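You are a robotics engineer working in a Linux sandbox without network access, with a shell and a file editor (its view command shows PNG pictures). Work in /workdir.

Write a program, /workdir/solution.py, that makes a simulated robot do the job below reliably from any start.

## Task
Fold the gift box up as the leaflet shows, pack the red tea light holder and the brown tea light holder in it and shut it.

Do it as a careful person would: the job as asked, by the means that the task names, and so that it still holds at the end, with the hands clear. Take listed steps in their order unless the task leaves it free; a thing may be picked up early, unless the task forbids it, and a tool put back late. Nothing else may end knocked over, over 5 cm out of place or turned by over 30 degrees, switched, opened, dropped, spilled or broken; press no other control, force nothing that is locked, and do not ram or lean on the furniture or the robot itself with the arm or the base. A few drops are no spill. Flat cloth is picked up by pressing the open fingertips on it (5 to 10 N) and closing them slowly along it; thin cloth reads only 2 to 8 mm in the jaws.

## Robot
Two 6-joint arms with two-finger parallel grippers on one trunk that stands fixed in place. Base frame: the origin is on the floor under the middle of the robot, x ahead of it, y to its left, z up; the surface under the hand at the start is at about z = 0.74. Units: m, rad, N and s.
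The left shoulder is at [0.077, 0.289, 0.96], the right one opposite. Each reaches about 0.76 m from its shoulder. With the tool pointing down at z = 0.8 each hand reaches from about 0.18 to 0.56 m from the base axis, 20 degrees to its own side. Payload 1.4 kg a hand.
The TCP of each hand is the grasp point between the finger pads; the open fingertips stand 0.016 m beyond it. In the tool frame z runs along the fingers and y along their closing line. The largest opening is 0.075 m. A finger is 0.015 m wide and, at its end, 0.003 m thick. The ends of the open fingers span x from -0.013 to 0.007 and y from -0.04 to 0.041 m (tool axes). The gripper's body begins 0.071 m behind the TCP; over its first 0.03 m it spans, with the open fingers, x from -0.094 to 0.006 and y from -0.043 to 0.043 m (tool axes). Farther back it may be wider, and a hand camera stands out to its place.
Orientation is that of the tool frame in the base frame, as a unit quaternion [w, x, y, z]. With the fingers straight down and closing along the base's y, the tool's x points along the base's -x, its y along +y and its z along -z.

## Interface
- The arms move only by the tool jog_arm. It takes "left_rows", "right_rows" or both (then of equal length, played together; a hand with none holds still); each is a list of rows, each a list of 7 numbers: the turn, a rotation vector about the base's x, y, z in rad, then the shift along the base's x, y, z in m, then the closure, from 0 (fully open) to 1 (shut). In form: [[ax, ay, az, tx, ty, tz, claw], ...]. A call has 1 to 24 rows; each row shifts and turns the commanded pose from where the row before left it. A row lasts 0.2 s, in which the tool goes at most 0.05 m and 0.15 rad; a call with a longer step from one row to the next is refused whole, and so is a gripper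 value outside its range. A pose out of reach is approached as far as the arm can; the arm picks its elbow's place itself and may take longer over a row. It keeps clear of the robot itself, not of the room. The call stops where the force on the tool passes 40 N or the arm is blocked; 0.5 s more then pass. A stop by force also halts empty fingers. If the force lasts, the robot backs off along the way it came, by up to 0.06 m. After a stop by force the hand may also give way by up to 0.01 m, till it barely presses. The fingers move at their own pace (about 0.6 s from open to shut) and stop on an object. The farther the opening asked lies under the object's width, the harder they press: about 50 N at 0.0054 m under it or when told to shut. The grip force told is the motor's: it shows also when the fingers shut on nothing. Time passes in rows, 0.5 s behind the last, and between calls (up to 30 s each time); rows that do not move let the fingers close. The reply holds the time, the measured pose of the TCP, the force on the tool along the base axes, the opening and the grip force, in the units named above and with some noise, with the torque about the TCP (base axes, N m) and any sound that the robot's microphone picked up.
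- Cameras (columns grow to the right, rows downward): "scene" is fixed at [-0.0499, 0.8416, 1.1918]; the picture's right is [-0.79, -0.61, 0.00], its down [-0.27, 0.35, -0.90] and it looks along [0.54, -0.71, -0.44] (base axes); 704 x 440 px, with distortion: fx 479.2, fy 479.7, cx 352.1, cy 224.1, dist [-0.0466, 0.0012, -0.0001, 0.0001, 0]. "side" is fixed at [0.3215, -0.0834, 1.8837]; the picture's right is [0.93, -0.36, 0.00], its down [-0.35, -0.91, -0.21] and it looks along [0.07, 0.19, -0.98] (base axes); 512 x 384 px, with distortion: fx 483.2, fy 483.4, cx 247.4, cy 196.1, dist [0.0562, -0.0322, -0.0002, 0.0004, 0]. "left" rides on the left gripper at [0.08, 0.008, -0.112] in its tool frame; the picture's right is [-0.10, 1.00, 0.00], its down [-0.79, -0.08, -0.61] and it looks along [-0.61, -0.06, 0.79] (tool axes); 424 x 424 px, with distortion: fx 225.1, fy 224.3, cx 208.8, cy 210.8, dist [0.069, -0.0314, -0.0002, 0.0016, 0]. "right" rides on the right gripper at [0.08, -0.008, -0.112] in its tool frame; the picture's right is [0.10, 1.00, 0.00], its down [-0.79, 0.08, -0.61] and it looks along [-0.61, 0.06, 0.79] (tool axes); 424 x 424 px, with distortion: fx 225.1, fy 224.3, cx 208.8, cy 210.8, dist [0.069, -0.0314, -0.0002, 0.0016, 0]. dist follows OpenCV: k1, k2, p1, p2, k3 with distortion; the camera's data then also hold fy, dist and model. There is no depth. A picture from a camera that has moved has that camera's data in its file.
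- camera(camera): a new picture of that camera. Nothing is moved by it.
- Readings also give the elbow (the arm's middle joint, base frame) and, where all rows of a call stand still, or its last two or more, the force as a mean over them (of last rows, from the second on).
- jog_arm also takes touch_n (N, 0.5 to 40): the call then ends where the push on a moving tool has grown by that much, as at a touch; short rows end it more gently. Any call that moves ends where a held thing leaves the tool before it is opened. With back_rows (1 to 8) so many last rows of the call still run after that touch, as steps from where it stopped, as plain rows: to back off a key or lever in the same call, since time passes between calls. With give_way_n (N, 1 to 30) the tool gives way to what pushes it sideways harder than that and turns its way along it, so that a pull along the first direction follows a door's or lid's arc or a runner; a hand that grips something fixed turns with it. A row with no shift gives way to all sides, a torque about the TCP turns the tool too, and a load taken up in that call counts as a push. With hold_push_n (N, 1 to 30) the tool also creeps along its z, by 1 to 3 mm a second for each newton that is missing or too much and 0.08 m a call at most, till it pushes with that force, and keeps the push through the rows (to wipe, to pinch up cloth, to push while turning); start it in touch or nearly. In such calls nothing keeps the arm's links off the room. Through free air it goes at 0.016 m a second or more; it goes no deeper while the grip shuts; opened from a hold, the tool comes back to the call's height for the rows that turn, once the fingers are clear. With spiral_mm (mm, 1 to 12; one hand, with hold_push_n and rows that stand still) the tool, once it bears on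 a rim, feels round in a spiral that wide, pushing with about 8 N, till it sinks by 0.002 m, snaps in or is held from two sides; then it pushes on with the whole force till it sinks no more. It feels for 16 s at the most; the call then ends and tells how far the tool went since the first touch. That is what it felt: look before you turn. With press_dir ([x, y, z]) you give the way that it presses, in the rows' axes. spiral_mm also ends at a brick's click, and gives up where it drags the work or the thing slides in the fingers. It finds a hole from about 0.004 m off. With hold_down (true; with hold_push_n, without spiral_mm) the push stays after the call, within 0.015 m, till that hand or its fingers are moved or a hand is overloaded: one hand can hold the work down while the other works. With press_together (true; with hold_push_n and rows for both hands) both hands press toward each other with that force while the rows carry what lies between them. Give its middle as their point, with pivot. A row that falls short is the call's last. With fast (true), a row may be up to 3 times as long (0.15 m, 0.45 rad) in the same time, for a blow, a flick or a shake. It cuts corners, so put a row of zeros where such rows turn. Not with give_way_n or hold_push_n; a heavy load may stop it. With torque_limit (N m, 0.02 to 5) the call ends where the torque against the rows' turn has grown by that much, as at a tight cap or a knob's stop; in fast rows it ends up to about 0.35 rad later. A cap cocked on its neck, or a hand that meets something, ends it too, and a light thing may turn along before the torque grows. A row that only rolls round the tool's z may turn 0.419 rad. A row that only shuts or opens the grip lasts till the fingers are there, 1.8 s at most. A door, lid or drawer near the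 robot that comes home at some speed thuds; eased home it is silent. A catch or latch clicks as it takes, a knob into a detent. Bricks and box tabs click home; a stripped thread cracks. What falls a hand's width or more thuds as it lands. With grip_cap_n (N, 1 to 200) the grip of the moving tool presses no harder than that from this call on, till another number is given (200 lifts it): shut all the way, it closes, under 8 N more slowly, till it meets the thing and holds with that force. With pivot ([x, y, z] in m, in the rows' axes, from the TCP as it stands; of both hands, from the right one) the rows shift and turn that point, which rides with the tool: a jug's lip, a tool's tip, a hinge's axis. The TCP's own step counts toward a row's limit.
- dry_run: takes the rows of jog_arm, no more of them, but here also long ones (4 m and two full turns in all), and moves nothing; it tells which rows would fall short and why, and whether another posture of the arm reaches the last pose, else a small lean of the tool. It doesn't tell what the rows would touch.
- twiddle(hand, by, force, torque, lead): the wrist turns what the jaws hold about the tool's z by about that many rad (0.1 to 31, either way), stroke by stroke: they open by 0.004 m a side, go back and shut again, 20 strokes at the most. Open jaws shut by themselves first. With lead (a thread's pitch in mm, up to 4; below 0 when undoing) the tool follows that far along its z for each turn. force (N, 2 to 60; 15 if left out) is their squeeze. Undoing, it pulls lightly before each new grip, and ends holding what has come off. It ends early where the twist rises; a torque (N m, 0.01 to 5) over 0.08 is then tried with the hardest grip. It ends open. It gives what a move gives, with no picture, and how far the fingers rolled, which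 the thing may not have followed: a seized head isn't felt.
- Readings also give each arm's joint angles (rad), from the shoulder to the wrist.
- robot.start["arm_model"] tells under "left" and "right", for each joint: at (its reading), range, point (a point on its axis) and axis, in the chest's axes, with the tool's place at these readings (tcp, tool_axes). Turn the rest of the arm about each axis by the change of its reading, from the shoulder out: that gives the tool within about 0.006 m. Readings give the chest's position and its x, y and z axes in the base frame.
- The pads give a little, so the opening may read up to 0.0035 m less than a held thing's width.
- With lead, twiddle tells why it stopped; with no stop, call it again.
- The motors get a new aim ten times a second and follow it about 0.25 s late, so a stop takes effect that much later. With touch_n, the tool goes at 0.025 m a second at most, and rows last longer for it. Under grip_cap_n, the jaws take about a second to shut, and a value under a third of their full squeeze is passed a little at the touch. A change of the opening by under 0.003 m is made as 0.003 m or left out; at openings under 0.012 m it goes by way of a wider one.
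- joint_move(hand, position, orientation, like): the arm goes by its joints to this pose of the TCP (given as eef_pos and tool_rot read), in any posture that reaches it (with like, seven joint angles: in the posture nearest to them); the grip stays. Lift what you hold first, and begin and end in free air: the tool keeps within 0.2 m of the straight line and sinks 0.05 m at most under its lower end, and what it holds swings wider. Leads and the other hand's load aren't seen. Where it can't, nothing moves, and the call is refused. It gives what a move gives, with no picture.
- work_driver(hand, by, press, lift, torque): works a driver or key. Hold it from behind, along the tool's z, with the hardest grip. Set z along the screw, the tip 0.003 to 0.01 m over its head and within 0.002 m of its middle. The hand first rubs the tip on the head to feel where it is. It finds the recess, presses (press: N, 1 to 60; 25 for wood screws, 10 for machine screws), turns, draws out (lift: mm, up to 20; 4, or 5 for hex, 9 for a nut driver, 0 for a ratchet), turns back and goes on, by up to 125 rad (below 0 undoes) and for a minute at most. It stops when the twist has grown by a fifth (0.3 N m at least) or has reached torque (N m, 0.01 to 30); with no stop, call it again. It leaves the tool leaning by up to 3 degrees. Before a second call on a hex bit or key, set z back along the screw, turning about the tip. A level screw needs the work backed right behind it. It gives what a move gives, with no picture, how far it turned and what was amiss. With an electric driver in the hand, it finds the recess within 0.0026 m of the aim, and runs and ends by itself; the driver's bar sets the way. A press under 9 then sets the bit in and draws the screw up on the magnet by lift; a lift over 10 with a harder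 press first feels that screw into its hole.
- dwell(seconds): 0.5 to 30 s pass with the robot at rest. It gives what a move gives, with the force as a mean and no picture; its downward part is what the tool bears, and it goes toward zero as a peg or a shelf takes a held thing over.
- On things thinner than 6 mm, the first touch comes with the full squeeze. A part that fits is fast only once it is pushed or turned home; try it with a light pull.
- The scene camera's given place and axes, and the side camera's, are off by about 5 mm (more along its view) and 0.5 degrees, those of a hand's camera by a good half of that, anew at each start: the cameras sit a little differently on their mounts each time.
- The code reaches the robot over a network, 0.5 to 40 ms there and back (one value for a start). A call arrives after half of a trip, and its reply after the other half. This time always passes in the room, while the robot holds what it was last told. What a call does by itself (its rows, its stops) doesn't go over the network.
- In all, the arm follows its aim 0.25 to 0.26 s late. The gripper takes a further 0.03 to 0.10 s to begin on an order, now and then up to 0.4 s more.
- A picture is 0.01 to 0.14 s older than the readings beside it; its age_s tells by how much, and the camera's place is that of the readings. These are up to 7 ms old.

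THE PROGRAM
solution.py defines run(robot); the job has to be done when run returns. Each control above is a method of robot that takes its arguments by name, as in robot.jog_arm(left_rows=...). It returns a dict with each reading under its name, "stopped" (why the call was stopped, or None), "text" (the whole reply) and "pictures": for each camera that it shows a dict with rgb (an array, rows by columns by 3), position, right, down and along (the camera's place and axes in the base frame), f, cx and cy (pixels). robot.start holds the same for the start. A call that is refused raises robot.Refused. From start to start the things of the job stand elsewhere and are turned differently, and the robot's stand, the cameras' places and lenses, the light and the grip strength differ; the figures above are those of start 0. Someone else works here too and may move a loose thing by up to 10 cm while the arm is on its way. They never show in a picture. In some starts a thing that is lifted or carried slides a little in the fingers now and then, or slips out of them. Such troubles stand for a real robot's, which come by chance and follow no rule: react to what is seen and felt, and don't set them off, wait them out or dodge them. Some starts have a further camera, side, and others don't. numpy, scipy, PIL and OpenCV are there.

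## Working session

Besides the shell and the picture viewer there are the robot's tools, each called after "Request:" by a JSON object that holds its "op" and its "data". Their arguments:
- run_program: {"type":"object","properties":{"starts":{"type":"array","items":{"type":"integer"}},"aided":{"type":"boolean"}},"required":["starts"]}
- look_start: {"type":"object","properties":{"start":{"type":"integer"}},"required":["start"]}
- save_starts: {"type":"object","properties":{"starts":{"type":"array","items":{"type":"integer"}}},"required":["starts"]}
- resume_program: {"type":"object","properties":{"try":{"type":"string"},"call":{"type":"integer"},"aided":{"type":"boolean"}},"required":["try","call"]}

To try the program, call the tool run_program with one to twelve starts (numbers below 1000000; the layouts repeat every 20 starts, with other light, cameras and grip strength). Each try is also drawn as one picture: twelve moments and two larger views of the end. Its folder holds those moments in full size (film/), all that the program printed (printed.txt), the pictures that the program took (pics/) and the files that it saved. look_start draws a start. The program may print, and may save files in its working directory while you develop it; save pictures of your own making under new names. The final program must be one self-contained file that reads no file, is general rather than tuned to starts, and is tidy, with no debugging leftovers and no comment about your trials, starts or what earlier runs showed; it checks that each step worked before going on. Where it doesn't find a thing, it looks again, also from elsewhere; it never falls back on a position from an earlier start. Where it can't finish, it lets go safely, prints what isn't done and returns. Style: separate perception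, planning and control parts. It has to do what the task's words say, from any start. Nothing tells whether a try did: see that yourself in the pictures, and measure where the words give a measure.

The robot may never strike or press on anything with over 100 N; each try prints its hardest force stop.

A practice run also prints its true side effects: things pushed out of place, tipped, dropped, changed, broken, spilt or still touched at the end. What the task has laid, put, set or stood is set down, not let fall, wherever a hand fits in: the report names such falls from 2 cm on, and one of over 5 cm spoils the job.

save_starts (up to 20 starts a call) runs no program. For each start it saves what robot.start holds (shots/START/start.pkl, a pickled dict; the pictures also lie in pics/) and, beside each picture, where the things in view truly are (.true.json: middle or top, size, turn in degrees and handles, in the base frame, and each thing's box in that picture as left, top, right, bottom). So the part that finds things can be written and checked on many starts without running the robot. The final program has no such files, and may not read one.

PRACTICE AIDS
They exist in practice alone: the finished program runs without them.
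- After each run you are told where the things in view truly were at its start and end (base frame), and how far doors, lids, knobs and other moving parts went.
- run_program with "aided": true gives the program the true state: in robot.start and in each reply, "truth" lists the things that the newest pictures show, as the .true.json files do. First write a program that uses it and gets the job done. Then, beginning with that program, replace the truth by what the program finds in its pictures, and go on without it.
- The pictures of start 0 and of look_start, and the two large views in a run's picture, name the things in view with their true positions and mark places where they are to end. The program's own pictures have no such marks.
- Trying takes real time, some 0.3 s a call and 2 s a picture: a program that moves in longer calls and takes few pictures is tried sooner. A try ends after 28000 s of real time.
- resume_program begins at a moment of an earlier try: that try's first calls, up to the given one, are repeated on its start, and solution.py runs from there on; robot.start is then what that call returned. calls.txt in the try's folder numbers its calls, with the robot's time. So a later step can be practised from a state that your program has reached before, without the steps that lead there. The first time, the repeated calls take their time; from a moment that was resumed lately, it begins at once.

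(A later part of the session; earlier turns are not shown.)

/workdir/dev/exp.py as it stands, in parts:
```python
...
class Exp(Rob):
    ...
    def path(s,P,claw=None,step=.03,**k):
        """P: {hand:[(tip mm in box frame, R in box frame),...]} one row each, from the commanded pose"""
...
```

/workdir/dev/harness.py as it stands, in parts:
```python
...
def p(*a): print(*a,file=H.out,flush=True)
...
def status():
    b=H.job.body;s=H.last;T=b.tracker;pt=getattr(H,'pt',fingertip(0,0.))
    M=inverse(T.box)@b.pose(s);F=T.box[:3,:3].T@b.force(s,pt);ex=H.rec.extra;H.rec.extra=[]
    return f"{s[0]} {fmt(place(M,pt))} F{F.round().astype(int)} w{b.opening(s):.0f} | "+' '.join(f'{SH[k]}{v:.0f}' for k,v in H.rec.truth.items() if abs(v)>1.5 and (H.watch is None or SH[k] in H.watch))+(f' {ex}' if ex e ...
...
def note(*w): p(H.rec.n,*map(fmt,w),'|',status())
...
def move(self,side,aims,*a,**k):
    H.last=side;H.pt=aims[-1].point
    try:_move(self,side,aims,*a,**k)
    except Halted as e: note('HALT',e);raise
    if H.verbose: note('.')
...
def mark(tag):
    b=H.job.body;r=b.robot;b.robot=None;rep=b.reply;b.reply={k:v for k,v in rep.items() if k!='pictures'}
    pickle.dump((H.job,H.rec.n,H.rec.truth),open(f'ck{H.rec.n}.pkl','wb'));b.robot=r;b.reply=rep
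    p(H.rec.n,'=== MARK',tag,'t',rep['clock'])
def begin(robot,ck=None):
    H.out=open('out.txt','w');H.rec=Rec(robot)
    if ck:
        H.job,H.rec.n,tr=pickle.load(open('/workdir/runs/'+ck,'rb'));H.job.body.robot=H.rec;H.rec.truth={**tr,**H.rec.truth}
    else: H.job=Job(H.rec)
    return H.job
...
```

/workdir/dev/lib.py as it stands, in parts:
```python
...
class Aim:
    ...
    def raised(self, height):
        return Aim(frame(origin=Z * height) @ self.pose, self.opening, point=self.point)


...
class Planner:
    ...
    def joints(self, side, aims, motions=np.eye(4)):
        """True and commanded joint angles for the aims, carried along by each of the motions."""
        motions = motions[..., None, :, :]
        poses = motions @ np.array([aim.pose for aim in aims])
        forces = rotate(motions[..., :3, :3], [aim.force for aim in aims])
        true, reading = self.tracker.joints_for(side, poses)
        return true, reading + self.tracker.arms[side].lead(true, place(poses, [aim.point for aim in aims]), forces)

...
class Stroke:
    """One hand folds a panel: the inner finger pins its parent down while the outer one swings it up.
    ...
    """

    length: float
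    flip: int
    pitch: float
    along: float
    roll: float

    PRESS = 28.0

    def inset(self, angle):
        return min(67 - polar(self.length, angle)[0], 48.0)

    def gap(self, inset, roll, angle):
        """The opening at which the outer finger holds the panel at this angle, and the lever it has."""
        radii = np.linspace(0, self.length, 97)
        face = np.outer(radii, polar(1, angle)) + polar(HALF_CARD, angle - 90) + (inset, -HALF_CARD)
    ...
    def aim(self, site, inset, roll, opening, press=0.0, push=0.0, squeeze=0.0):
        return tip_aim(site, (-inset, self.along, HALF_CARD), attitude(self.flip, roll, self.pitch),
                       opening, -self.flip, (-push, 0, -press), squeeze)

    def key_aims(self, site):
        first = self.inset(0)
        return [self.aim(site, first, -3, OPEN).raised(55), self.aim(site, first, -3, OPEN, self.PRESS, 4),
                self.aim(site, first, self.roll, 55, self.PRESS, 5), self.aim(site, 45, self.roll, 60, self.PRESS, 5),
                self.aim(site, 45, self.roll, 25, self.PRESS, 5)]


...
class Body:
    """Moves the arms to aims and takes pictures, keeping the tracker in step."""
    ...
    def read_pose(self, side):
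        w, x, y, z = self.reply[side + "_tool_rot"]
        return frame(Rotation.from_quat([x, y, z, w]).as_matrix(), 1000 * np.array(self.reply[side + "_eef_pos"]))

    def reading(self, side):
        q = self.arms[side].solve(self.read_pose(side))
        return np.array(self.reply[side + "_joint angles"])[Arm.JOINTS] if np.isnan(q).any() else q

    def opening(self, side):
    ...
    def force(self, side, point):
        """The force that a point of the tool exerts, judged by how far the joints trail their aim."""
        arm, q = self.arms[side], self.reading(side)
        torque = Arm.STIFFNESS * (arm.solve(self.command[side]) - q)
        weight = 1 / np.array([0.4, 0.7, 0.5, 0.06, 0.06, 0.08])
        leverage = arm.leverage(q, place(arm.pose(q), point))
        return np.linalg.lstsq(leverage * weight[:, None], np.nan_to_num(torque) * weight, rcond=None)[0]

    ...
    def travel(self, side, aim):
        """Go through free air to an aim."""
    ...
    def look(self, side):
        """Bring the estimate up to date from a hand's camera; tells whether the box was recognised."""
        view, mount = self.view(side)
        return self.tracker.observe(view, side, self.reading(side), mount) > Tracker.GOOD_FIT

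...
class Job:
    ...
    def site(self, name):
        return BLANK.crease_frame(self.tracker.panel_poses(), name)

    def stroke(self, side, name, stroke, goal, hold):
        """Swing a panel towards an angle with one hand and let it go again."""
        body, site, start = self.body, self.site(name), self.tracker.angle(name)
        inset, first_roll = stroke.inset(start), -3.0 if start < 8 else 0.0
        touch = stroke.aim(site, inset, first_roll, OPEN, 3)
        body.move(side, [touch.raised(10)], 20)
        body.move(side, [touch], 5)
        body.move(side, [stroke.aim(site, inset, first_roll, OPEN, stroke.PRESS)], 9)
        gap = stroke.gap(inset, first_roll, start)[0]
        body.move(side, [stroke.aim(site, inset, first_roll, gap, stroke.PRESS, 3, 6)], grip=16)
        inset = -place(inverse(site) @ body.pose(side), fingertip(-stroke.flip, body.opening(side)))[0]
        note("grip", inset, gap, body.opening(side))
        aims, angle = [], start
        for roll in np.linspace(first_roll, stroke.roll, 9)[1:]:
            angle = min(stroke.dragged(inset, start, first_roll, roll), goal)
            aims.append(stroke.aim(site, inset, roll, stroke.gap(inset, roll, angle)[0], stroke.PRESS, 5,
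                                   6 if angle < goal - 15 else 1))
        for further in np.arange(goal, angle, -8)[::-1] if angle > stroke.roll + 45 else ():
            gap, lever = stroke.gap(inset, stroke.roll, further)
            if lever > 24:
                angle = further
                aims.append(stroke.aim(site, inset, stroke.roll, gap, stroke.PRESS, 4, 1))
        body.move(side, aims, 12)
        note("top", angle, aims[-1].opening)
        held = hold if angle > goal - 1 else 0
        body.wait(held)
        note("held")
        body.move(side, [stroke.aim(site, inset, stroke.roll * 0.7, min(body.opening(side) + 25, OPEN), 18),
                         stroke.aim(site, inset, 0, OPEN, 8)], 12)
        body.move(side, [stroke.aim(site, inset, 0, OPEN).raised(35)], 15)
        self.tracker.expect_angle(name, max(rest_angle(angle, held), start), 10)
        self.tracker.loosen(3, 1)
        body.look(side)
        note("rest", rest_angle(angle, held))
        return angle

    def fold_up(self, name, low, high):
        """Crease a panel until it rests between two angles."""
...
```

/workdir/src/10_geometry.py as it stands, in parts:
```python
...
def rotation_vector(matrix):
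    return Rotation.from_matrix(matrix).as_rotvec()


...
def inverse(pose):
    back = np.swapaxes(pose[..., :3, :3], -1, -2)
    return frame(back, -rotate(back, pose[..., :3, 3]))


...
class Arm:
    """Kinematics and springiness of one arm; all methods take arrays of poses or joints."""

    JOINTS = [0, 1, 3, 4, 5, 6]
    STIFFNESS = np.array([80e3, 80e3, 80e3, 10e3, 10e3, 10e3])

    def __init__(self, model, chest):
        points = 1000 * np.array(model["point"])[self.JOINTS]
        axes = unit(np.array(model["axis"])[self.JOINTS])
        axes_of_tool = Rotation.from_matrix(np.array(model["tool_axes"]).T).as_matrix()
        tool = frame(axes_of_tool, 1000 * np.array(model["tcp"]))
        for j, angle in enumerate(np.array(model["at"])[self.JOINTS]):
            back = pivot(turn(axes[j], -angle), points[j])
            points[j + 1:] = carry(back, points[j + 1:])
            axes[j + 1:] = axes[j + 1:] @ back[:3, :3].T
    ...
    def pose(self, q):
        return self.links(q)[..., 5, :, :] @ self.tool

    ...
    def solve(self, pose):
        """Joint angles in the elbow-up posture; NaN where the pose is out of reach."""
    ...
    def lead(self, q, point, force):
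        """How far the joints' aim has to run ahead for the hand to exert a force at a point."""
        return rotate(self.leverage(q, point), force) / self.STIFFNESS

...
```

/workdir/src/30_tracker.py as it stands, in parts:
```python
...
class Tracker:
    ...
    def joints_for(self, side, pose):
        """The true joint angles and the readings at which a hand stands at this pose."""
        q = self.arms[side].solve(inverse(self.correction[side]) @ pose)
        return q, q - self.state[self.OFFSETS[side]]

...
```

```bash
cd /workdir; grep -h STOP runs/*/out.txt | cut -c1-120; grep -h "lag" runs/021_start15/out.txt | sed -n 1,16p | cut -c1-150; cat > /tmp/t3.py <<'E'
import sys,pickle,time; sys.path.insert(0,'/workdir/dev')
from viz import *
np.set_printoptions(precision=2,suppress=True)
j,n,tr=pickle.load(open('/workdir/runs/023_start15/ck6.pkl','rb'))
S=Stroke(47.9,1,-12,0,38);site=j.site('far side');arm=j.body.arms['left']
for roll in(0,10,20,25,30,38):
  for F,f in((28,5),(20,3),(15,0)):
    a=S.aim(site,20,roll,60,F,f);t,c=j.planner.joints('left',[a]);r=j.tracker.joints_for('left',a.pose)[1]
    A,B=arm.pose(c[0]),arm.pose(r);print(roll,F,f,np.linalg.norm(A[:3,3]-B[:3,3]).round(),np.linalg.norm(rotation_vector(A[:3,:3]@B[:3,:3].T)).round(2),c[0]-r)
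E
python3 /tmp/t3.py; tail -3 runs/023_start15/calls.txt | cut -c1-300
```

```text
STOP None ['row 7 (row 7: the arm would meet the other arm; short by 0.016 m and 0.0 rad)']
STOP None ['row 1 (row 1: the arm would meet the other arm; short by 0.024 m and 0.105 rad)']
STOP None ['row 1 (row 1: the arm would meet the other arm; short by 0.011 m and 0.122 rad)']
STOP None ['row 1 (row 1: the arm would meet the other arm; short by 0.014 m and 0.122 rad)']
STOP None ["row 2 (row 2: the arm would meet the robot's body; short by 0.009 m and 0.0 rad)"]
STOP None ["row 1 (row 1: the arm would meet the robot's body; short by 0.024 m and 0.0 rad)"]
STOP None ["row 1 (row 1: the arm would meet the robot's body; short by 0.026 m and 0.0 rad)"]
STOP None ["row 1 (row 1: the arm would meet the robot's body; short by 0.027 m and 0.0 rad)"]
STOP None ["row 1 (row 1: the arm would meet the robot's body; short by 0.028 m and 0.0 rad)"]
STOP None ["row 1 (row 1: the arm would meet the robot's body; short by 0.027 m and 0.0 rad)"]
STOP None ["row 1 (row 1: the arm would meet the robot's body; short by 0.026 m and 0.0 rad)"]
STOP None ["row 1 (row 1: the arm would meet the robot's body; short by 0.026 m and 0.0 rad)"]
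STOP None ["row 1 (row 1: the arm would meet the robot's body; short by 0.026 m and 0.0 rad)"]
STOP None ["row 1 (row 1: the arm would meet the robot's body; short by 0.025 m and 0.0 rad)"]
STOP None ["row 1 (row 1: the arm would meet the robot's body; short by 0.024 m and 0.0 rad)"]
STOP None ["row 1 (row 1: the arm would meet the robot's body; short by 0.023 m and 0.0 rad)"]
STOP None ["row 1 (row 1: the arm would meet the robot's body; short by 0.021 m and 0.0 rad)"]
STOP None ["row 1 (row 1: the arm would meet the robot's body; short by 0.02 m and 0.0 rad)"]
STOP None ["row 1 (row 1: the arm would meet the robot's body; short by 0.016 m and 0.0 rad)"]
STOP stopped in row 2 (right hand): the force on the tool passed its limit at 40 N (the readings are from after the stop
STOP None ['row 2 (row 2: the arm would meet the other arm; short by 0.003 m and 0.0 rad)']
STOP None ['row 1 (row 1: joint 4 at its end (1 is at the shoulder); short by 0.001 m and 0.07 rad)']
STOP stopped in row 8 (left hand): the arm was blocked (hand on something outside); the commanded pose is now the measur
squeeze roll 2.9 g 11.6 n 12 l [ 69.5 214.3   1.5] F [ -3.2  -0.  -27.6] lag 80 |F| 28 w 51 RW1 [2 0 1] 
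a-3 roll -2.0 g 14.1 n 13 l [ 67.1 214.8   0.7] F [ -4.4   0.3 -28.2] lag 97 |F| 29 w 51 RW8 [2 0 1] 
a-10 roll -9.0 g 14.9 n 14 l [ 63.5 216.4  -1.2] F [ -4.2   0.  -26.4] lag 109 |F| 27 w 50 RW18 [2 0 1] 
a-15 roll -14.5 g 14.5 n 15 l [ 62.1 217.   -2.3] F [ -4.8  -0.3 -24.3] lag 122 |F| 26 w 50 RW25 [2 0 1] 
a-20 roll -19.7 g 9.9 n 16 l [ 61.6 217.8  -3.9] F [ -6.1  -0.7 -21.8] lag 135 |F| 23 w 47 RW31 [2 0 1] 
rel roll -21.4 g 0.1 n 17 l [ 68.7 217.    0.6] F [ -4.3  -0.8 -20.7] lag 120 |F| 22 w 54 RW10 [2 0 1] 
set roll 1.5 g 0.2 n 20 l [ 78.9 214.6   2.9] F [ -0.2  -0.1 -13.5] lag 39 |F| 16 w 53 RW10 [2 0 1] 
sq roll 1.2 g 13.6 n 21 l [ 80.4 214.8   3. ] F [  0.2   0.3 -18.4] lag 48 |F| 17 w 47 RW11 [2 0 1] 
a-10 roll -8.6 g 10.0 n 22 l [ 76.4 215.9   2.5] F [  2.    0.5 -16. ] lag 39 |F| 18 w 46 RW23 [2 0 1] 
a-20 roll -18.9 g 2.5 n 23 l [ 76.2 216.    1.1] F [  1.7   0.5 -14.5] lag 50 |F| 15 w 40 RW26 [ 1 -1  1] 
a-30 roll -29.1 g 14.0 n 24 l [ 77.9 215.4   1.7] F [  2.1   0.6 -15.1] lag 66 |F| 16 w 37 RW32 [ 0 -1  1] 
a-40 roll -39.1 g 0.0 n 25 l [ 76.7 217.8   0.9] F [  1.7   0.3 -14.3] lag 74 |F| 17 w 30 RW12 [ 1 -1  1] 
rel roll -30.5 g 0.1 n 26 l [ 80.7 217.    2.6] F [-1.1 -0.3 -8.7] lag 52 |F| 9 w 49 RW12 [ 1 -1  1] 
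set roll 0.6 g 0.3 n 29 l [ 85.7 214.2   3. ] F [ -0.4  -0.  -14.6] lag 42 |F| 16 w 52 RW12 [ 1 -1  1] 
sq roll 0.5 g 2.9 n 30 l [ 82.7 212.4   2.7] F [  0.1   0.4 -18.2] lag 48 |F| 18 w 38 RW11 [ 1 -1  1] 
a-10 roll -9.9 g 12.9 n 31 l [ 83.2 214.1   2.4] F [  1.5   0.5 -15. ] lag 44 |F| 15 w 37 RW21 [ 1 -1  1] 
0 28 5 122.0 0.31 [ 0.02  0.17  0.09  0.05 -0.03  0.01]
0 20 3 85.0 0.21 [ 0.01  0.12  0.06  0.02 -0.01  0.  ]
0 15 0 53.0 0.1 [ 0.    0.08  0.04 -0.03  0.02 -0.01]
10 28 5 145.0 0.42 [ 0.02  0.17  0.1   0.14 -0.08  0.03]
10 20 3 101.0 0.29 [ 0.01  0.12  0.07  0.09 -0.05  0.02]
10 15 0 63.0 0.15 [ 0.    0.08  0.04  0.02 -0.01  0.  ]
20 28 5 168.0 0.52 [ 0.02  0.17  0.11  0.23 -0.14  0.05]
20 20 3 119.0 0.36 [ 0.01  0.12  0.08  0.15 -0.09  0.03]
20 15 0 75.0 0.21 [ 0.    0.08  0.05  0.07 -0.04  0.02]
25 28 5 179.0 0.56 [ 0.02  0.17  0.11  0.27 -0.16  0.06]
25 20 3 127.0 0.39 [ 0.01  0.12  0.08  0.18 -0.11  0.04]
25 15 0 81.0 0.23 [ 0.    0.08  0.05  0.1  -0.06  0.02]
30 28 5 188.0 0.6 [ 0.02  0.17  0.11  0.3  -0.19  0.07]
30 20 3 134.0 0.41 [ 0.01  0.12  0.08  0.21 -0.13  0.05]
30 15 0 87.0 0.26 [ 0.    0.08  0.05  0.12 -0.07  0.03]
38 28 5 200.0 0.65 [ 0.02  0.16  0.11  0.35 -0.22  0.09]
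38 20 3 142.0 0.45 [ 0.01  0.12  0.08  0.24 -0.15  0.06]
38 15 0 94.0 0.29 [ 0.    0.08  0.05  0.15 -0.09  0.04]
13 26.9 s jog_arm
14 28.2 s jog_arm
15 32.5 s jog_arm
```

```bash
cd /workdir; cat > solution.py <<'E'
import sys; sys.path.insert(0,'/workdir/dev')
from harness import *
@guarded
def run(robot):
    j=begin(robot,'023_start15/ck6.pkl');b=j.body;s='left';arm=b.arms[s]
    np.set_printoptions(precision=2)
    for pitch,roll,f,ins in((-12,38,0,45),(0,0,.25,45),(25,0,0,45),(0,-15,0,120)):
        S=Stroke(47.9,1,pitch,0,38);site=j.site('far side')
        b.travel(s,S.aim(site,ins,roll,60).raised(50));b.look(s);site=j.site('far side')
        b.move(s,[S.aim(site,ins,roll,60,3)],6)
        try:
            for F in range(14,40,2):
                b.move(s,[S.aim(site,ins,roll,60,F,F*f)],12)
                A,B=b.command[s],b.read_pose(s);last=(F,np.linalg.norm(A[:3,3]-B[:3,3]).round(),np.linalg.norm(rotation_vector(A[:3,:3]@B[:3,:3].T)).round(2),arm.solve(A)-b.reading(s),b.reply['left_wrist_force'],status())
        except Halted: pass
        p(*last)
        b.move(s,[S.aim(site,ins,roll,60).raised(50)],20)
E
```

```text
(no output)
```

Request:
{"op": "resume_program", "data": {"try": "023_start15", "call": 6, "aided": true}}

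```text
start 15: the program ran to its end; ended at 53 s after 30 calls; force stops 0; side effects: none; picture: runs/024_start15/film.png
truly, at the start (base frame, m): gift box middle [0.368, 0.016, 0.741], turned 3.0 degrees; tea light holder middle [0.296, -0.259, 0.749], turned -158.0 degrees; gift box inside top [0.368, 0.017, 0.743], turned 3.0 degrees; tea light holder middle [0.489, -0.215, 0.749], turned 74.0 degrees; gift box left side middle [0.257, 0.009, 0.741], turned to 0.0 degrees (shut 90.0, open 0.0); gift box inner wall middle [0.377, -0.144, 0.741], turned to 0.0 degrees (shut 90.0, open 0.0); maple band middle [0.325, -0.393, 0.746], turned -90.0 degrees; gift box left back ear middle [0.252, 0.114, 0.741], turned to 0.0 degrees (shut 90.0, open 0.0); mill head middle [0.435, -0.393, 0.759], turned -90.0 degrees; gift box wall top middle [0.376, -0.117, 0.741], turned to -0.0 degrees (shut 90.0, open 0.0); gift box left front ear middle [0.264, -0.098, 0.741], turned to -0.0 degrees (shut 90.0, open 0.0); gift box back wall middle [0.362, 0.121, 0.741], turned to -0.0 degrees (shut 90.0, open 0.0); gift box front wall middle [0.374, -0.09, 0.741], turned to -0.0 degrees (shut 90.0, open 0.0); gift box left lid wing middle [0.256, 0.219, 0.741], turned to 0.0 degrees (shut 90.0, open 0.0); mill collar middle [0.355, -0.488, 0.748], turned -90.0 degrees; gift box right front ear middle [0.484, -0.085, 0.741], turned to -0.0 degrees (shut 90.0, open 0.0)
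truly, at the end (base frame, m): gift box middle [0.372, 0.015, 0.741], turned 4.0 degrees; tea light holder middle [0.296, -0.259, 0.749], turned -158.0 degrees; gift box inside top [0.372, 0.016, 0.743], turned 4.0 degrees; tea light holder middle [0.489, -0.215, 0.749], turned 74.0 degrees; gift box right side middle [0.483, 0.022, 0.742], turned to 0.0 degrees (shut 90.0, open 0.0); gift box right front ear middle [0.489, -0.086, 0.742], turned to 0.0 degrees (shut 90.0, open 0.0); gift box right back ear middle [0.476, 0.127, 0.742], turned to 0.1 degrees (shut 90.0, open 0.0); gift box front wall middle [0.379, -0.091, 0.742], turned to 0.0 degrees (shut 90.0, open 0.0); gift box back wall middle [0.366, 0.12, 0.742], turned to 0.0 degrees (shut 90.0, open 0.0); gift box wall top middle [0.38, -0.118, 0.742], turned to -0.0 degrees (shut 90.0, open 0.0); gift box inner wall middle [0.382, -0.145, 0.742], turned to -0.0 degrees (shut 90.0, open 0.0); gift box left side middle [0.262, 0.008, 0.742], turned to 0.1 degrees (shut 90.0, open 0.0); gift box leaflet middle [0.632, 0.07, 0.887], turned -89.0 degrees; gift box left front ear middle [0.268, -0.099, 0.742], turned to -0.0 degrees (shut 90.0, open 0.0); gift box left back ear middle [0.255, 0.113, 0.742], turned to 0.1 degrees (shut 90.0, open 0.0); gift box right lid wing middle [0.459, 0.23, 0.742], turned to 0.0 degrees (shut 90.0, open 0.0)
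truly, parts that move: gift box left side turns from 90 (shut) to 0 (open) degrees: 0 at the start, 0 to 0.1 on the way, 0.1 at the end; gift box inner wall turns from 90 (shut) to 0 (open) degrees: 0 at the start, 0 to 0 on the way, -0 at the end; gift box left back ear turns from 90 (shut) to 0 (open) degrees: 0 at the start, 0 to 0.1 on the way, 0.1 at the end; gift box wall top turns from 90 (shut) to 0 (open) degrees: -0 at the start, -0 to -0 on the way, -0 at the end; gift box left front ear turns from 90 (shut) to 0 (open) degrees: -0 at the start, -0 to -0 on the way, -0 at the end; gift box back wall turns from 90 (shut) to 0 (open) degrees: -0 at the start, -0 to 0.1 on the way, 0 at the end; gift box front wall turns from 90 (shut) to 0 (open) degrees: -0 at the start, -0 to -0 on the way, 0 at the end; gift box left lid wing turns from 90 (shut) to 0 (open) degrees: 0 at the start, 0 to 0 on the way, 0 at the end
```

```bash
cd /workdir; tools/o | sed 's/\[([0-9]*, .stops.*//' | cut -c1-260
```

```text
/workdir/runs/024_start15
9   look l q0.91 jump [-6 -1 -3]  box [370  15] 3 (368, 16, 0, 3.0, 0)
22 HALT stopped in row 1 (left hand): the arm was blocked (hand on something outside); the commanded pose is now the measured one | l [35.8  6.4  0.6] F[0 0 0] w60 |  
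34 173.0 0.54 [-0.01  0.17  0.1   0.24 -0.21  0.08] [0.5, -2.0, 31.3] l [25.6 13.1 -9.8] F[  0   3 -32] w58 | 
25   look l q0.85 jump [-8  3 -4]  box [374  11] 3 (370, 15, 0, 3.0, 0)
35 HALT stopped in row 1 (left hand): the arm was blocked (hand on something outside); the commanded pose is now the measured one | l [25.2 13.3 -0.7] F[0 0 0] w60 |  
28 94.0 0.16 [ 0.02  0.12  0.12 -0.12 -0.1   0.02] [3.5, -1.7, 29.0] l [20.7  7.9 -7. ] F[ -6   2 -28] w60 |  
Traceback (most recent call last):
  File "/workdir/dev/harness.py", line 61, in run
    try: f(robot)
         ~^^^^^^^
  File "solution.py", line 9, in run
    b.travel(s,S.aim(site,ins,roll,60).raised(50));b.look(s);site=j.site('far side')
    ~~~~~~~~^^^^^^^^^^^^^^^^^^^^^^^^^^^^^^^^^^^^^^
  File "/workdir/dev/lib.py", line 954, in travel
    raise Halted("no free way")
lib.Halted: no free way

wall 21 clock 52.6 n 36
```

```bash
cd /workdir; cat > solution.py <<'E'
import sys; sys.path.insert(0,'/workdir/dev')
from harness import *
@guarded
def run(robot):
    j=begin(robot,'023_start15/ck6.pkl');b=j.body;s='left';arm=b.arms[s]
    np.set_printoptions(precision=3)
    for name,pitch,roll,f,ins,al in(('far side',0,0,0,45,0),('far side',0,8,.25,45,0),('far side',-12,25,.2,45,0),('far wing',0,5,0,120,0),('far wing',0,38,0,80,0),('far wing',-25,10,0,80,0),('far wing',0,38,.2,40,0)):
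        S=Stroke(47.9,1,pitch,al,38);site=j.site(name)
        try:b.travel(s,S.aim(site,ins,roll,60).raised(50))
        except Halted: continue
        b.look(s);site=j.site(name)
        b.move(s,[S.aim(site,ins,roll,60,3)],6)
        try:
            for F in range(20,42,2):
                b.move(s,[S.aim(site,ins,roll,60,F,F*f)],12)
                A,B=b.command[s],b.read_pose(s);last=(F,(A[:3,3]-B[:3,3]).round(),np.linalg.norm(rotation_vector(A[:3,:3]@B[:3,:3].T)).round(2),arm.solve(A)-b.reading(s),b.reply['left_wrist_force'],b.reply['left_moment'])
        except Halted as e: p(str(e)[30:70],b.reply['text'][:0])
        p(name,pitch,roll,f,*last)
        b.move(s,[S.aim(site,ins,roll,60).raised(50)],20)
E
cat > tools/r <<'E'
#!/bin/bash
/workdir/tools/o $1 | sed 's/\[([0-9]*, .stops.*//' | cut -c1-${2:-230}
E
chmod +x tools/r
```

```text
(no output)
```

Request:
{"op": "resume_program", "data": {"try": "023_start15", "call": 6}}

```text
start 15: the program ran to its end; ended at 114 s after 80 calls; force stops 4, the hardest at 42 N; side effects: none; picture: runs/025_start15/film.png
truly, at the start (base frame, m): gift box middle [0.368, 0.016, 0.741], turned 3.0 degrees; tea light holder middle [0.296, -0.259, 0.749], turned -158.0 degrees; gift box inside top [0.368, 0.017, 0.743], turned 3.0 degrees; tea light holder middle [0.489, -0.215, 0.749], turned 74.0 degrees; gift box left side middle [0.257, 0.009, 0.741], turned to 0.0 degrees (shut 90.0, open 0.0); gift box inner wall middle [0.377, -0.144, 0.741], turned to 0.0 degrees (shut 90.0, open 0.0); maple band middle [0.325, -0.393, 0.746], turned -90.0 degrees; gift box left back ear middle [0.252, 0.114, 0.741], turned to 0.0 degrees (shut 90.0, open 0.0); mill head middle [0.435, -0.393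, 0.759], turned -90.0 degrees; gift box wall top middle [0.376, -0.117, 0.741], turned to -0.0 degrees (shut 90.0, open 0.0); gift box left front ear middle [0.264, -0.098, 0.741], turned to -0.0 degrees (shut 90.0, open 0.0); gift box back wall middle [0.362, 0.121, 0.741], turned to -0.0 degrees (shut 90.0, open 0.0); gift box front wall middle [0.374, -0.09, 0.741], turned to -0.0 degrees (shut 90.0, open 0.0); gift box left lid wing middle [0.256, 0.219, 0.741], turned to 0.0 degrees (shut 90.0, open 0.0); mill collar middle [0.355, -0.488, 0.748], turned -90.0 degrees; gift box right front ear middle [0.484, -0.085, 0.741], turned to -0.0 degrees (shut 90.0, open 0.0)
truly, at the end (base frame, m): gift box middle [0.38, 0.017, 0.742], turned 3.0 degrees; tea light holder middle [0.296, -0.259, 0.749], turned -158.0 degrees; gift box inside top [0.38, 0.019, 0.743], turned 3.0 degrees; tea light holder middle [0.489, -0.215, 0.749], turned 74.0 degrees; gift box lid middle [0.369, 0.223, 0.741], turned to 0.1 degrees (shut 90.0, open 0.0); gift box right lid wing middle [0.469, 0.232, 0.742], turned to 0.3 degrees (shut 90.0, open 0.0); gift box lid flap middle [0.364, 0.319, 0.742], turned to 0.2 degrees (shut 90.0, open 0.0); gift box back wall middle [0.374, 0.123, 0.742], turned to -0.1 degrees (shut 90.0, open 0.0); gift box left lid wing middle [0.269, 0.221, 0.742], turned to 0.4 degrees (shut 90.0, open 0.0); gift box right back ear middle [0.485, 0.128, 0.742], turned to 0.1 degrees (shut 90.0, open 0.0); gift box left back ear middle [0.264, 0.117, 0.742], turned to 0.1 degrees (shut 90.0, open 0.0); pyramid post middle [0.39, 0.442, 0.8], turned -90.0 degrees; mill collar middle [0.355, -0.488, 0.748], turned -90.0 degrees; gift box right side middle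 [0.49, 0.023, 0.742], turned to 0.1 degrees (shut 90.0, open 0.0); maple band middle [0.325, -0.393, 0.746], turned -90.0 degrees; gift box left side middle [0.269, 0.012, 0.742], turned to 0.0 degrees (shut 90.0, open 0.0)
truly, parts that move: gift box left side turns from 90 (shut) to 0 (open) degrees: 0 at the start, 0 to 0.1 on the way, 0 at the end; gift box inner wall turns from 90 (shut) to 0 (open) degrees: 0 at the start, 0 to 0 on the way, -0 at the end; gift box left back ear turns from 90 (shut) to 0 (open) degrees: 0 at the start, 0 to 0.1 on the way, 0.1 at the end; gift box wall top turns from 90 (shut) to 0 (open) degrees: -0 at the start, -0 to -0 on the way, -0 at the end; gift box left front ear turns from 90 (shut) to 0 (open) degrees: -0 at the start, -0 to -0 on the way, -0 at the end; gift box back wall turns from 90 (shut) to 0 (open) degrees: -0 at the start, -0.1 to 0.1 on the way, -0.1 at the end; gift box front wall turns from 90 (shut) to 0 (open) degrees: -0 at the start, -0 to -0 on the way, 0 at the end; gift box left lid wing turns from 90 (shut) to 0 (open) degrees: 0 at the start, 0 to 0.4 on the way, 0.4 at the end
```

```bash
cd /workdir; tools/r | grep -v -e look -e HALT
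```

```text
/workdir/runs/025_start15
the arm was blocked (hand on something o 
far side 0 0 0 36 [ -16.    8. -102.] 0.06 [-0.008  0.179  0.059 -0.201 -0.048 -0.01 ] [-1.0, -0.3, 31.5] [-0.29, 0.11, -0.01]
the arm was blocked (hand on something o 
far side 0 8 0.25 30 [-87.  30. -81.] 0.33 [ 0.026  0.151  0.1    0.046 -0.153  0.054] [9.5, -2.4, 29.5] [-0.1, 0.63, -0.15]
the arm was blocked (hand on something o 
far side -12 25 0.2 26 [-95.  60. -72.] 0.4 [ 0.009  0.14   0.096  0.15  -0.124  0.047] [3.2, 0.3, 31.5] [-0.23, 0.62, -0.06]
the force on the tool passed its limit a 
far wing 0 5 0 36 [-15. -13. -36.] 0.1 [ 0.001  0.082  0.059 -0.152 -0.101  0.017] [-1.4, -1.1, 37.5] [-0.23, 0.71, 0.08]
the force on the tool passed its limit a 
far wing 0 38 0 28 [-96.  22. -53.] 0.42 [-0.005  0.084  0.04   0.265 -0.183  0.083] [-4.0, 1.6, 33.5] [-0.31, 0.6, -0.22]
the force on the tool passed its limit a 
far wing -25 10 0 28 [-36.  20. -32.] 0.14 [ 0.015  0.064  0.094 -0.082  0.12   0.013] [0.1, -0.6, 38.7] [-0.2, 0.79, -0.14]
the force on the tool passed its limit a 
far wing 0 38 0.2 30 [-157.   28.  -68.] 0.62 [ 0.005  0.12   0.092  0.378 -0.245  0.101] [2.0, 0.7, 35.5] [-0.63, 0.37, -0.19]
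wall 53 clock 114.0 n 86
```

```bash
cd /workdir/src
python3 - <<'E'
import re
def sub(f,a,b):
    s=open(f).read();assert a in s,(f,a);open(f,'w').write(s.replace(a,b))
sub('10_geometry.py','''10e3, 10e3, 10e3])
''','''10e3, 10e3, 10e3])
    FLEX = 0.08     # what the links give unread, as a share of what the motors give
''')
sub('10_geometry.py',"force) / self.STIFFNESS","force) / self.STIFFNESS * (1 + self.FLEX)")
sub('60_control.py','''        q = self.arms[side].solve(self.read_pose(side))
        return np.array(self.reply[side + "_joint angles"])[Arm.JOINTS] if np.isnan(q).any() else q
''','''        """The joint angles as read, less what the links give under the present load."""
        q, aimed = self.arms[side].solve(np.array([self.read_pose(side), self.command[side]]))
        if np.isnan(q).any():
            return np.array(self.reply[side + "_joint angles"])[Arm.JOINTS]
        return q - Arm.FLEX * np.nan_to_num(aimed - q)
''')
sub('60_control.py',"torque = Arm.STIFFNESS * (arm.solve(self.command[side]) - q)","torque = Arm.STIFFNESS * (arm.solve(self.command[side]) - q) / (1 + Arm.FLEX)")
sub('50_planning.py',"PRESS = 28.0","PRESS = 22.0")
s=open('50_planning.py').read().replace("self.PRESS, 4)","self.PRESS, 2)").replace("self.PRESS, 5)","self.PRESS, 2)");open('50_planning.py','w').write(s)
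s=open('70_job.py').read().replace("stroke.PRESS, 3, 6)], grip=16","stroke.PRESS, 2, 6)], grip=13").replace("stroke.PRESS, 5,","stroke.PRESS, 2,").replace("stroke.PRESS, 4, 1","stroke.PRESS, 2, 1").replace("OPEN), 18)","OPEN), 15)");open('70_job.py','w').write(s)
E
cd ..; python3 tools/build.py
cat > solution.py <<'E'
import sys; sys.path.insert(0,'/workdir/dev')
from harness import *
@guarded
def run(robot):
    j=begin(robot,'023_start15/ck6.pkl');b=j.body
    j.fold_up('far side',84,90);mark('far')
    j.fold_up('near side',84,90);mark('near')
E
```

```text
(no output)
```

Request:
{"op": "resume_program", "data": {"try": "023_start15", "call": 6, "aided": true}}

```text
start 15: the program ran to its end; ended at 32 s after 9 calls; force stops 0; side effects: gift is still touched; picture: runs/026_start15/film.png
truly, at the start (base frame, m): gift box middle [0.368, 0.016, 0.741], turned 3.0 degrees; tea light holder middle [0.296, -0.259, 0.749], turned -158.0 degrees; gift box inside top [0.368, 0.017, 0.743], turned 3.0 degrees; tea light holder middle [0.489, -0.215, 0.749], turned 74.0 degrees; gift box left side middle [0.257, 0.009, 0.741], turned to 0.0 degrees (shut 90.0, open 0.0); gift box inner wall middle [0.377, -0.144, 0.741], turned to 0.0 degrees (shut 90.0, open 0.0); maple band middle [0.325, -0.393, 0.746], turned -90.0 degrees; gift box left back ear middle [0.252, 0.114, 0.741], turned to 0.0 degrees (shut 90.0, open 0.0); mill head middle [0.435, -0.393, 0.759], turned -90.0 degrees; gift box wall top middle [0.376, -0.117, 0.741], turned to -0.0 degrees (shut 90.0, open 0.0); gift box left front ear middle [0.264, -0.098, 0.741], turned to -0.0 degrees (shut 90.0, open 0.0); gift box back wall middle [0.362, 0.121, 0.741], turned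 to -0.0 degrees (shut 90.0, open 0.0); gift box front wall middle [0.374, -0.09, 0.741], turned to -0.0 degrees (shut 90.0, open 0.0); gift box left lid wing middle [0.256, 0.219, 0.741], turned to 0.0 degrees (shut 90.0, open 0.0); mill collar middle [0.355, -0.488, 0.748], turned -90.0 degrees; gift box right front ear middle [0.484, -0.085, 0.741], turned to -0.0 degrees (shut 90.0, open 0.0)
truly, at the end (base frame, m): gift box middle [0.37, 0.016, 0.741], turned 3.0 degrees; tea light holder middle [0.296, -0.259, 0.749], turned -158.0 degrees; gift box inside top [0.37, 0.017, 0.743], turned 3.0 degrees; tea light holder middle [0.489, -0.215, 0.749], turned 74.0 degrees; gift box right side middle [0.479, 0.022, 0.749], turned to 19.1 degrees (shut 90.0, open 0.0); gift box right back ear middle [0.473, 0.127, 0.749], turned to 0.3 degrees (shut 90.0, open 0.0); gift box right front ear middle [0.485, -0.085, 0.749], turned to 0.0 degrees (shut 90.0, open 0.0); gift box back wall middle [0.364, 0.121, 0.742], turned to 0.2 degrees (shut 90.0, open 0.0); gift box front wall middle [0.376, -0.09, 0.742], turned to 0.5 degrees (shut 90.0, open 0.0); gift box wall top middle [0.378, -0.117, 0.742], turned to -0.0 degrees (shut 90.0, open 0.0); gift box leaflet middle [0.632, 0.07, 0.887], turned -89.0 degrees; gift box inner wall middle [0.379, -0.144, 0.742], turned to -0.0 degrees (shut 90.0, open 0.0); gift box left side middle [0.26, 0.009, 0.742], turned to 0.0 degrees (shut 90.0, open 0.0); gift box right lid wing middle [0.458, 0.231, 0.742], turned to 0.0 degrees (shut 90.0, open 0.0); gift box lid middle [0.358, 0.222, 0.742], turned to -0.2 degrees (shut 90.0, open 0.0); mill collar middle [0.355, -0.488, 0.748], turned -90.0 degrees
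truly, parts that move: gift box left side turns from 90 (shut) to 0 (open) degrees: 0 at the start, 0 to 0 on the way, 0 at the end; gift box inner wall turns from 90 (shut) to 0 (open) degrees: 0 at the start, 0 to 0 on the way, -0 at the end; gift box left back ear turns from 90 (shut) to 0 (open) degrees: 0 at the start, 0 to 0 on the way, 0 at the end; gift box wall top turns from 90 (shut) to 0 (open) degrees: -0 at the start, -0 to -0 on the way, -0 at the end; gift box left front ear turns from 90 (shut) to 0 (open) degrees: -0 at the start, -0 to -0 on the way, -0 at the end; gift box back wall turns from 90 (shut) to 0 (open) degrees: -0 at the start, -0 to 0.2 on the way, 0.2 at the end; gift box front wall turns from 90 (shut) to 0 (open) degrees: -0 at the start, -0 to 0.5 on the way, 0.5 at the end; gift box left lid wing turns from 90 (shut) to 0 (open) degrees: 0 at the start, 0 to 0 on the way, 0 at the end
```

```bash
cd /workdir; tools/r
```

```text
/workdir/runs/026_start15
6 far side left Stroke(length=47.9, flip=1, pitch=-12, along=0, roll=38) 0.9 | l [-115.1  510.2  180.4] F[0 0 2] w75 | 
10   look l q0.89 jump [-13   0  -4]  box [374  11] 3 (368, 16, 0, 3.0, 0)
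14 grip 15.9 67.1 63.8 | l [69.   1.   2.1] F[ -2   1 -23] w64 | 
15 HALT stopped in row 13 (left hand): the arm was blocked; the commanded pose is now the measured one | l [78.2  1.   0. ] F[0 0 0] w51 | R19 
Traceback (most recent call last):
  File "/workdir/dev/harness.py", line 61, in run
    try: f(robot)
         ~^^^^^^^
  File "solution.py", line 6, in run
    j.fold_up('far side',84,90);mark('far')
    ~~~~~~~~~^^^^^^^^^^^^^^^^^^
  File "/workdir/dev/lib.py", line 1053, in fold_up
    reached = self.stroke(side, name, option.choice, goal, hold)
  File "/workdir/dev/lib.py", line 1029, in stroke
    body.move(side, aims, 12)
    ~~~~~~~~~^^^^^^^^^^^^^^^^
  File "/workdir/dev/harness.py", line 34, in move
    try:_move(self,side,aims,*a,**k)
        ~~~~~^^^^^^^^^^^^^^^^^^^^^^^
  File "/workdir/dev/lib.py", line 950, in move
    raise Halted(trouble)
lib.Halted: stopped in row 13 (left hand): the arm was blocked; the commanded pose is now the measured one

wall 8 clock 31.5 n 15
```

```bash
cd /workdir; cat > solution.py <<'E'
import sys; sys.path.insert(0,'/workdir/dev')
from harness import *
import harness
harness.note=lambda *a:None
@guarded
def run(robot):
    j=begin(robot,'023_start15/ck6.pkl');b=j.body;s='left';arm=b.arms[s]
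    np.set_printoptions(precision=3)
    for name,pitch,ins,Fs in(('far side',-12,45,(14,17,20,23,26)),('far wing',0,40,(20,24,27))):
        S=Stroke(47.9,1,pitch,0,38);site=j.site(name)
        b.travel(s,S.aim(site,ins,38,60).raised(50));b.look(s);site=j.site(name)
        for F in Fs:
            A=lambda r:S.aim(site,ins,r,60,F,F*.1)
            for tag,aims in(('load',[A(38)]),('zero',[A(38)]*10),('tiny',[A(38-.2*k) for k in range(10)]),('roll',[A(36-2*k) for k in range(10)]),('back',[A(20+2*k) for k in range(10)])):
                if tag=='load': b.move(s,[S.aim(site,ins,38,60,3)],12)
                try:
                    b.move(s,aims,12);A_,B=b.command[s],b.read_pose(s)
                    if tag in('load','back'):p(name,F,tag,np.linalg.norm(A_[:3,3]-B[:3,3]).round(),arm.solve(A_)-arm.solve(B),b.reply['left_wrist_force'])
                except Halted as e:
                    p(name,F,tag,str(e)[:70]);b.move(s,[S.aim(site,ins,38,60,3)],12)
        b.move(s,[S.aim(site,ins,38,60).raised(50)],20)
E
```

```text
(no output)
```

Request:
{"op": "resume_program", "data": {"try": "023_start15", "call": 6}}

```text
start 15: the program ran to its end; ended at 151 s after 55 calls; force stops 0; side effects: none; picture: runs/027_start15/film.png
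truly, at the start (base frame, m): gift box middle [0.368, 0.016, 0.741], turned 3.0 degrees; tea light holder middle [0.296, -0.259, 0.749], turned -158.0 degrees; gift box inside top [0.368, 0.017, 0.743], turned 3.0 degrees; tea light holder middle [0.489, -0.215, 0.749], turned 74.0 degrees; gift box left side middle [0.257, 0.009, 0.741], turned to 0.0 degrees (shut 90.0, open 0.0); gift box inner wall middle [0.377, -0.144, 0.741], turned to 0.0 degrees (shut 90.0, open 0.0); maple band middle [0.325, -0.393, 0.746], turned -90.0 degrees; gift box left back ear middle [0.252, 0.114, 0.741], turned to 0.0 degrees (shut 90.0, open 0.0); mill head middle [0.435, -0.393, 0.759], turned -90.0 degrees; gift box wall top middle [0.376, -0.117, 0.741], turned to -0.0 degrees (shut 90.0, open 0.0); gift box left front ear middle [0.264, -0.098, 0.741], turned to -0.0 degrees (shut 90.0, open 0.0); gift box back wall middle [0.362, 0.121, 0.741], turned to -0.0 degrees (shut 90.0, open 0.0); gift box front wall middle [0.374, -0.09, 0.741], turned to -0.0 degrees (shut 90.0, open 0.0); gift box left lid wing middle [0.256, 0.219, 0.741], turned to 0.0 degrees (shut 90.0, open 0.0); mill collar middle [0.355, -0.488, 0.748], turned -90.0 degrees; gift box right front ear middle [0.484, -0.085, 0.741], turned to -0.0 degrees (shut 90.0, open 0.0)
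truly, at the end (base frame, m): gift box middle [0.337, 0.036, 0.742], turned 6.0 degrees; tea light holder middle [0.296, -0.259, 0.749], turned -158.0 degrees; gift box inside top [0.337, 0.038, 0.743], turned 6.0 degrees; tea light holder middle [0.489, -0.215, 0.749], turned 74.0 degrees; gift box right lid wing middle [0.414, 0.255, 0.742], turned to 0.6 degrees (shut 90.0, open 0.0); gift box lid middle [0.315, 0.241, 0.741], turned to 0.0 degrees (shut 90.0, open 0.0); gift box right back ear middle [0.435, 0.153, 0.742], turned to 0.1 degrees (shut 90.0, open 0.0); gift box back wall middle [0.325, 0.141, 0.742], turned to -0.0 degrees (shut 90.0, open 0.0); gift box lid flap middle [0.304, 0.337, 0.742], turned to 0.4 degrees (shut 90.0, open 0.0); gift box left lid wing middle [0.214, 0.234, 0.742], turned to 0.2 degrees (shut 90.0, open 0.0); pyramid post middle [0.39, 0.442, 0.8], turned -90.0 degrees; gift box right side middle [0.447, 0.048, 0.742], turned to 0.1 degrees (shut 90.0, open 0.0); gift box left back ear middle [0.216, 0.129, 0.742], turned to 0.2 degrees (shut 90.0, open 0.0); mill collar middle [0.355, -0.488, 0.748], turned -90.0 degrees; maple band middle [0.325, -0.393, 0.746], turned -90.0 degrees; pyramid post middle [0.39, 0.502, 0.8], turned -90.0 degrees
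truly, parts that move: gift box left side turns from 90 (shut) to 0 (open) degrees: 0 at the start, 0 to 0.1 on the way, 0.1 at the end; gift box inner wall turns from 90 (shut) to 0 (open) degrees: 0 at the start, 0 to 0 on the way, -0 at the end; gift box left back ear turns from 90 (shut) to 0 (open) degrees: 0 at the start, 0 to 0.2 on the way, 0.2 at the end; gift box wall top turns from 90 (shut) to 0 (open) degrees: -0 at the start, -0 to -0 on the way, -0 at the end; gift box left front ear turns from 90 (shut) to 0 (open) degrees: -0 at the start, -0 to 0.2 on the way, 0.2 at the end; gift box back wall turns from 90 (shut) to 0 (open) degrees: -0 at the start, -0.1 to 0.1 on the way, -0 at the end; gift box front wall turns from 90 (shut) to 0 (open) degrees: -0 at the start, -0 to 0.2 on the way, 0.2 at the end; gift box left lid wing turns from 90 (shut) to 0 (open) degrees: 0 at the start, 0 to 0.2 on the way, 0.2 at the end
```

```bash
cd /workdir; tools/r
```

```text
/workdir/runs/027_start15
9   look l q0.91 jump [-5  0 -3]  box [370  15] 3 None
far side 14 load 86.0 [ 0.001  0.091  0.046  0.107 -0.091  0.039] [-2.6, 2.5, 18.0]
far side 14 back 86.0 [ 0.003  0.092  0.044  0.111 -0.089  0.035] [-0.3, -0.9, 18.1]
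far side 17 load 105.0 [-0.001  0.108  0.055  0.142 -0.117  0.049] [-0.3, 2.1, 20.3]
far side 17 back 104.0 [ 0.002  0.102  0.07   0.118 -0.118  0.043] [-0.7, 0.6, 21.4]
far side 20 load 124.0 [ 0.004  0.123  0.07   0.168 -0.14   0.058] [-0.7, 2.1, 22.8]
far side 20 back 122.0 [ 0.005  0.122  0.073  0.159 -0.137  0.054] [0.0, -0.3, 24.2]
far side 23 load 138.0 [ 0.005  0.133  0.072  0.213 -0.162  0.067] [0.0, 0.6, 25.4]
far side 23 back 138.0 [ 0.008  0.134  0.077  0.205 -0.155  0.065] [2.4, -0.1, 24.9]
far side 26 load 157.0 [ 0.008  0.15   0.086  0.241 -0.184  0.073] [0.5, 0.7, 27.7]
far side 26 back 157.0 [ 0.012  0.149  0.095  0.224 -0.177  0.072] [2.6, -2.1, 28.3]
42   look l q0.90 jump [ 13 -13   4]  box [369  14] 4 None
far wing 20 load 104.0 [ 0.004  0.092  0.054  0.201 -0.122  0.055] [-2.1, -0.9, 26.1]
far wing 20 back 104.0 [ 0.005  0.094  0.052  0.203 -0.118  0.059] [-0.7, 0.1, 24.2]
far wing 24 load 127.0 [ 0.008  0.114  0.07   0.238 -0.147  0.065] [-0.6, -1.4, 25.3]
far wing 24 back 127.0 [ 0.007  0.116  0.067  0.241 -0.143  0.071] [2.5, 0.6, 26.6]
far wing 27 load 143.0 [ 0.007  0.129  0.078  0.272 -0.168  0.073] [-1.5, 1.6, 33.8]
far wing 27 back 143.0 [ 0.004  0.127  0.083  0.262 -0.175  0.079] [3.1, 0.5, 30.1]
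wall 75 clock 150.8 n 61
```

```bash
cd /workdir; cat > solution.py <<'E'
import sys; sys.path.insert(0,'/workdir/dev')
from harness import *
import harness
@guarded
def run(robot):
    j=begin(robot,'023_start15/ck6.pkl');b=j.body;s='left';arm=b.arms[s]
    mv=Body.move
    def move(self,side,aims,step=8.,grip=None):
        if len(aims)>4 and aims[0].force[2]<-10:
            for a in aims:
                mv(self,side,[a],step);A,B=b.command[side],b.read_pose(side);M=inverse(b.tracker.box)@b.pose(side)
                note('roll',np.degrees(np.arcsin(abs(M[2,1]))),'wc',a.opening,'g',b.reply[side+'_grasp_force'],np.linalg.norm(A[:3,3]-B[:3,3]).round(),(100*(b.arms[side].solve(A)-b.arms[side].solve(B))).round(),b.reply[side+'_wrist_force'])
        else: mv(self,side,aims,step,grip)
    Body.move=move
    j.fold_up('far side',84,90);mark('far')
    j.fold_up('near side',84,90);mark('near')
E
```

```text
(no output)
```

Request:
{"op": "resume_program", "data": {"try": "023_start15", "call": 6, "aided": true}}

```text
start 15: the program ran to its end; ended at 37 s after 15 calls; force stops 0; side effects: gift is still touched; picture: runs/028_start15/film.png
truly, at the start (base frame, m): gift box middle [0.368, 0.016, 0.741], turned 3.0 degrees; tea light holder middle [0.296, -0.259, 0.749], turned -158.0 degrees; gift box inside top [0.368, 0.017, 0.743], turned 3.0 degrees; tea light holder middle [0.489, -0.215, 0.749], turned 74.0 degrees; gift box left side middle [0.257, 0.009, 0.741], turned to 0.0 degrees (shut 90.0, open 0.0); gift box inner wall middle [0.377, -0.144, 0.741], turned to 0.0 degrees (shut 90.0, open 0.0); maple band middle [0.325, -0.393, 0.746], turned -90.0 degrees; gift box left back ear middle [0.252, 0.114, 0.741], turned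 to 0.0 degrees (shut 90.0, open 0.0); mill head middle [0.435, -0.393, 0.759], turned -90.0 degrees; gift box wall top middle [0.376, -0.117, 0.741], turned to -0.0 degrees (shut 90.0, open 0.0); gift box left front ear middle [0.264, -0.098, 0.741], turned to -0.0 degrees (shut 90.0, open 0.0); gift box back wall middle [0.362, 0.121, 0.741], turned to -0.0 degrees (shut 90.0, open 0.0); gift box front wall middle [0.374, -0.09, 0.741], turned to -0.0 degrees (shut 90.0, open 0.0); gift box left lid wing middle [0.256, 0.219, 0.741], turned to 0.0 degrees (shut 90.0, open 0.0); mill collar middle [0.355, -0.488, 0.748], turned -90.0 degrees; gift box right front ear middle [0.484, -0.085, 0.741], turned to -0.0 degrees (shut 90.0, open 0.0)
truly, at the end (base frame, m): gift box middle [0.371, 0.015, 0.741], turned 3.0 degrees; tea light holder middle [0.296, -0.259, 0.749], turned -158.0 degrees; gift box inside top [0.371, 0.017, 0.743], turned 3.0 degrees; tea light holder middle [0.489, -0.215, 0.749], turned 74.0 degrees; gift box right side middle [0.481, 0.022, 0.748], turned to 15.9 degrees (shut 90.0, open 0.0); gift box right back ear middle [0.474, 0.127, 0.748], turned to 0.2 degrees (shut 90.0, open 0.0); gift box right front ear middle [0.487, -0.085, 0.748], turned to 0.0 degrees (shut 90.0, open 0.0); gift box back wall middle [0.365, 0.121, 0.742], turned to 0.1 degrees (shut 90.0, open 0.0); gift box front wall middle [0.378, -0.09, 0.742], turned to 0.1 degrees (shut 90.0, open 0.0); gift box wall top middle [0.379, -0.117, 0.742], turned to 0.0 degrees (shut 90.0, open 0.0); gift box leaflet middle [0.632, 0.07, 0.887], turned -89.0 degrees; gift box inner wall middle [0.381, -0.144, 0.742], turned to -0.0 degrees (shut 90.0, open 0.0); gift box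 right lid wing middle [0.459, 0.231, 0.742], turned to 0.1 degrees (shut 90.0, open 0.0); gift box left side middle [0.261, 0.009, 0.742], turned to 0.0 degrees (shut 90.0, open 0.0); gift box lid middle [0.359, 0.221, 0.742], turned to -0.1 degrees (shut 90.0, open 0.0); mill collar middle [0.355, -0.488, 0.748], turned -90.0 degrees
truly, parts that move: gift box left side turns from 90 (shut) to 0 (open) degrees: 0 at the start, 0 to 0 on the way, 0 at the end; gift box inner wall turns from 90 (shut) to 0 (open) degrees: 0 at the start, 0 to 0 on the way, -0 at the end; gift box left back ear turns from 90 (shut) to 0 (open) degrees: 0 at the start, 0 to 0 on the way, 0 at the end; gift box wall top turns from 90 (shut) to 0 (open) degrees: -0 at the start, -0 to -0 on the way, 0 at the end; gift box left front ear turns from 90 (shut) to 0 (open) degrees: -0 at the start, -0 to -0 on the way, -0 at the end; gift box back wall turns from 90 (shut) to 0 (open) degrees: -0 at the start, -0 to 0.1 on the way, 0.1 at the end; gift box front wall turns from 90 (shut) to 0 (open) degrees: -0 at the start, -0 to 0.1 on the way, 0.1 at the end; gift box left lid wing turns from 90 (shut) to 0 (open) degrees: 0 at the start, 0 to 0 on the way, 0 at the end
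```

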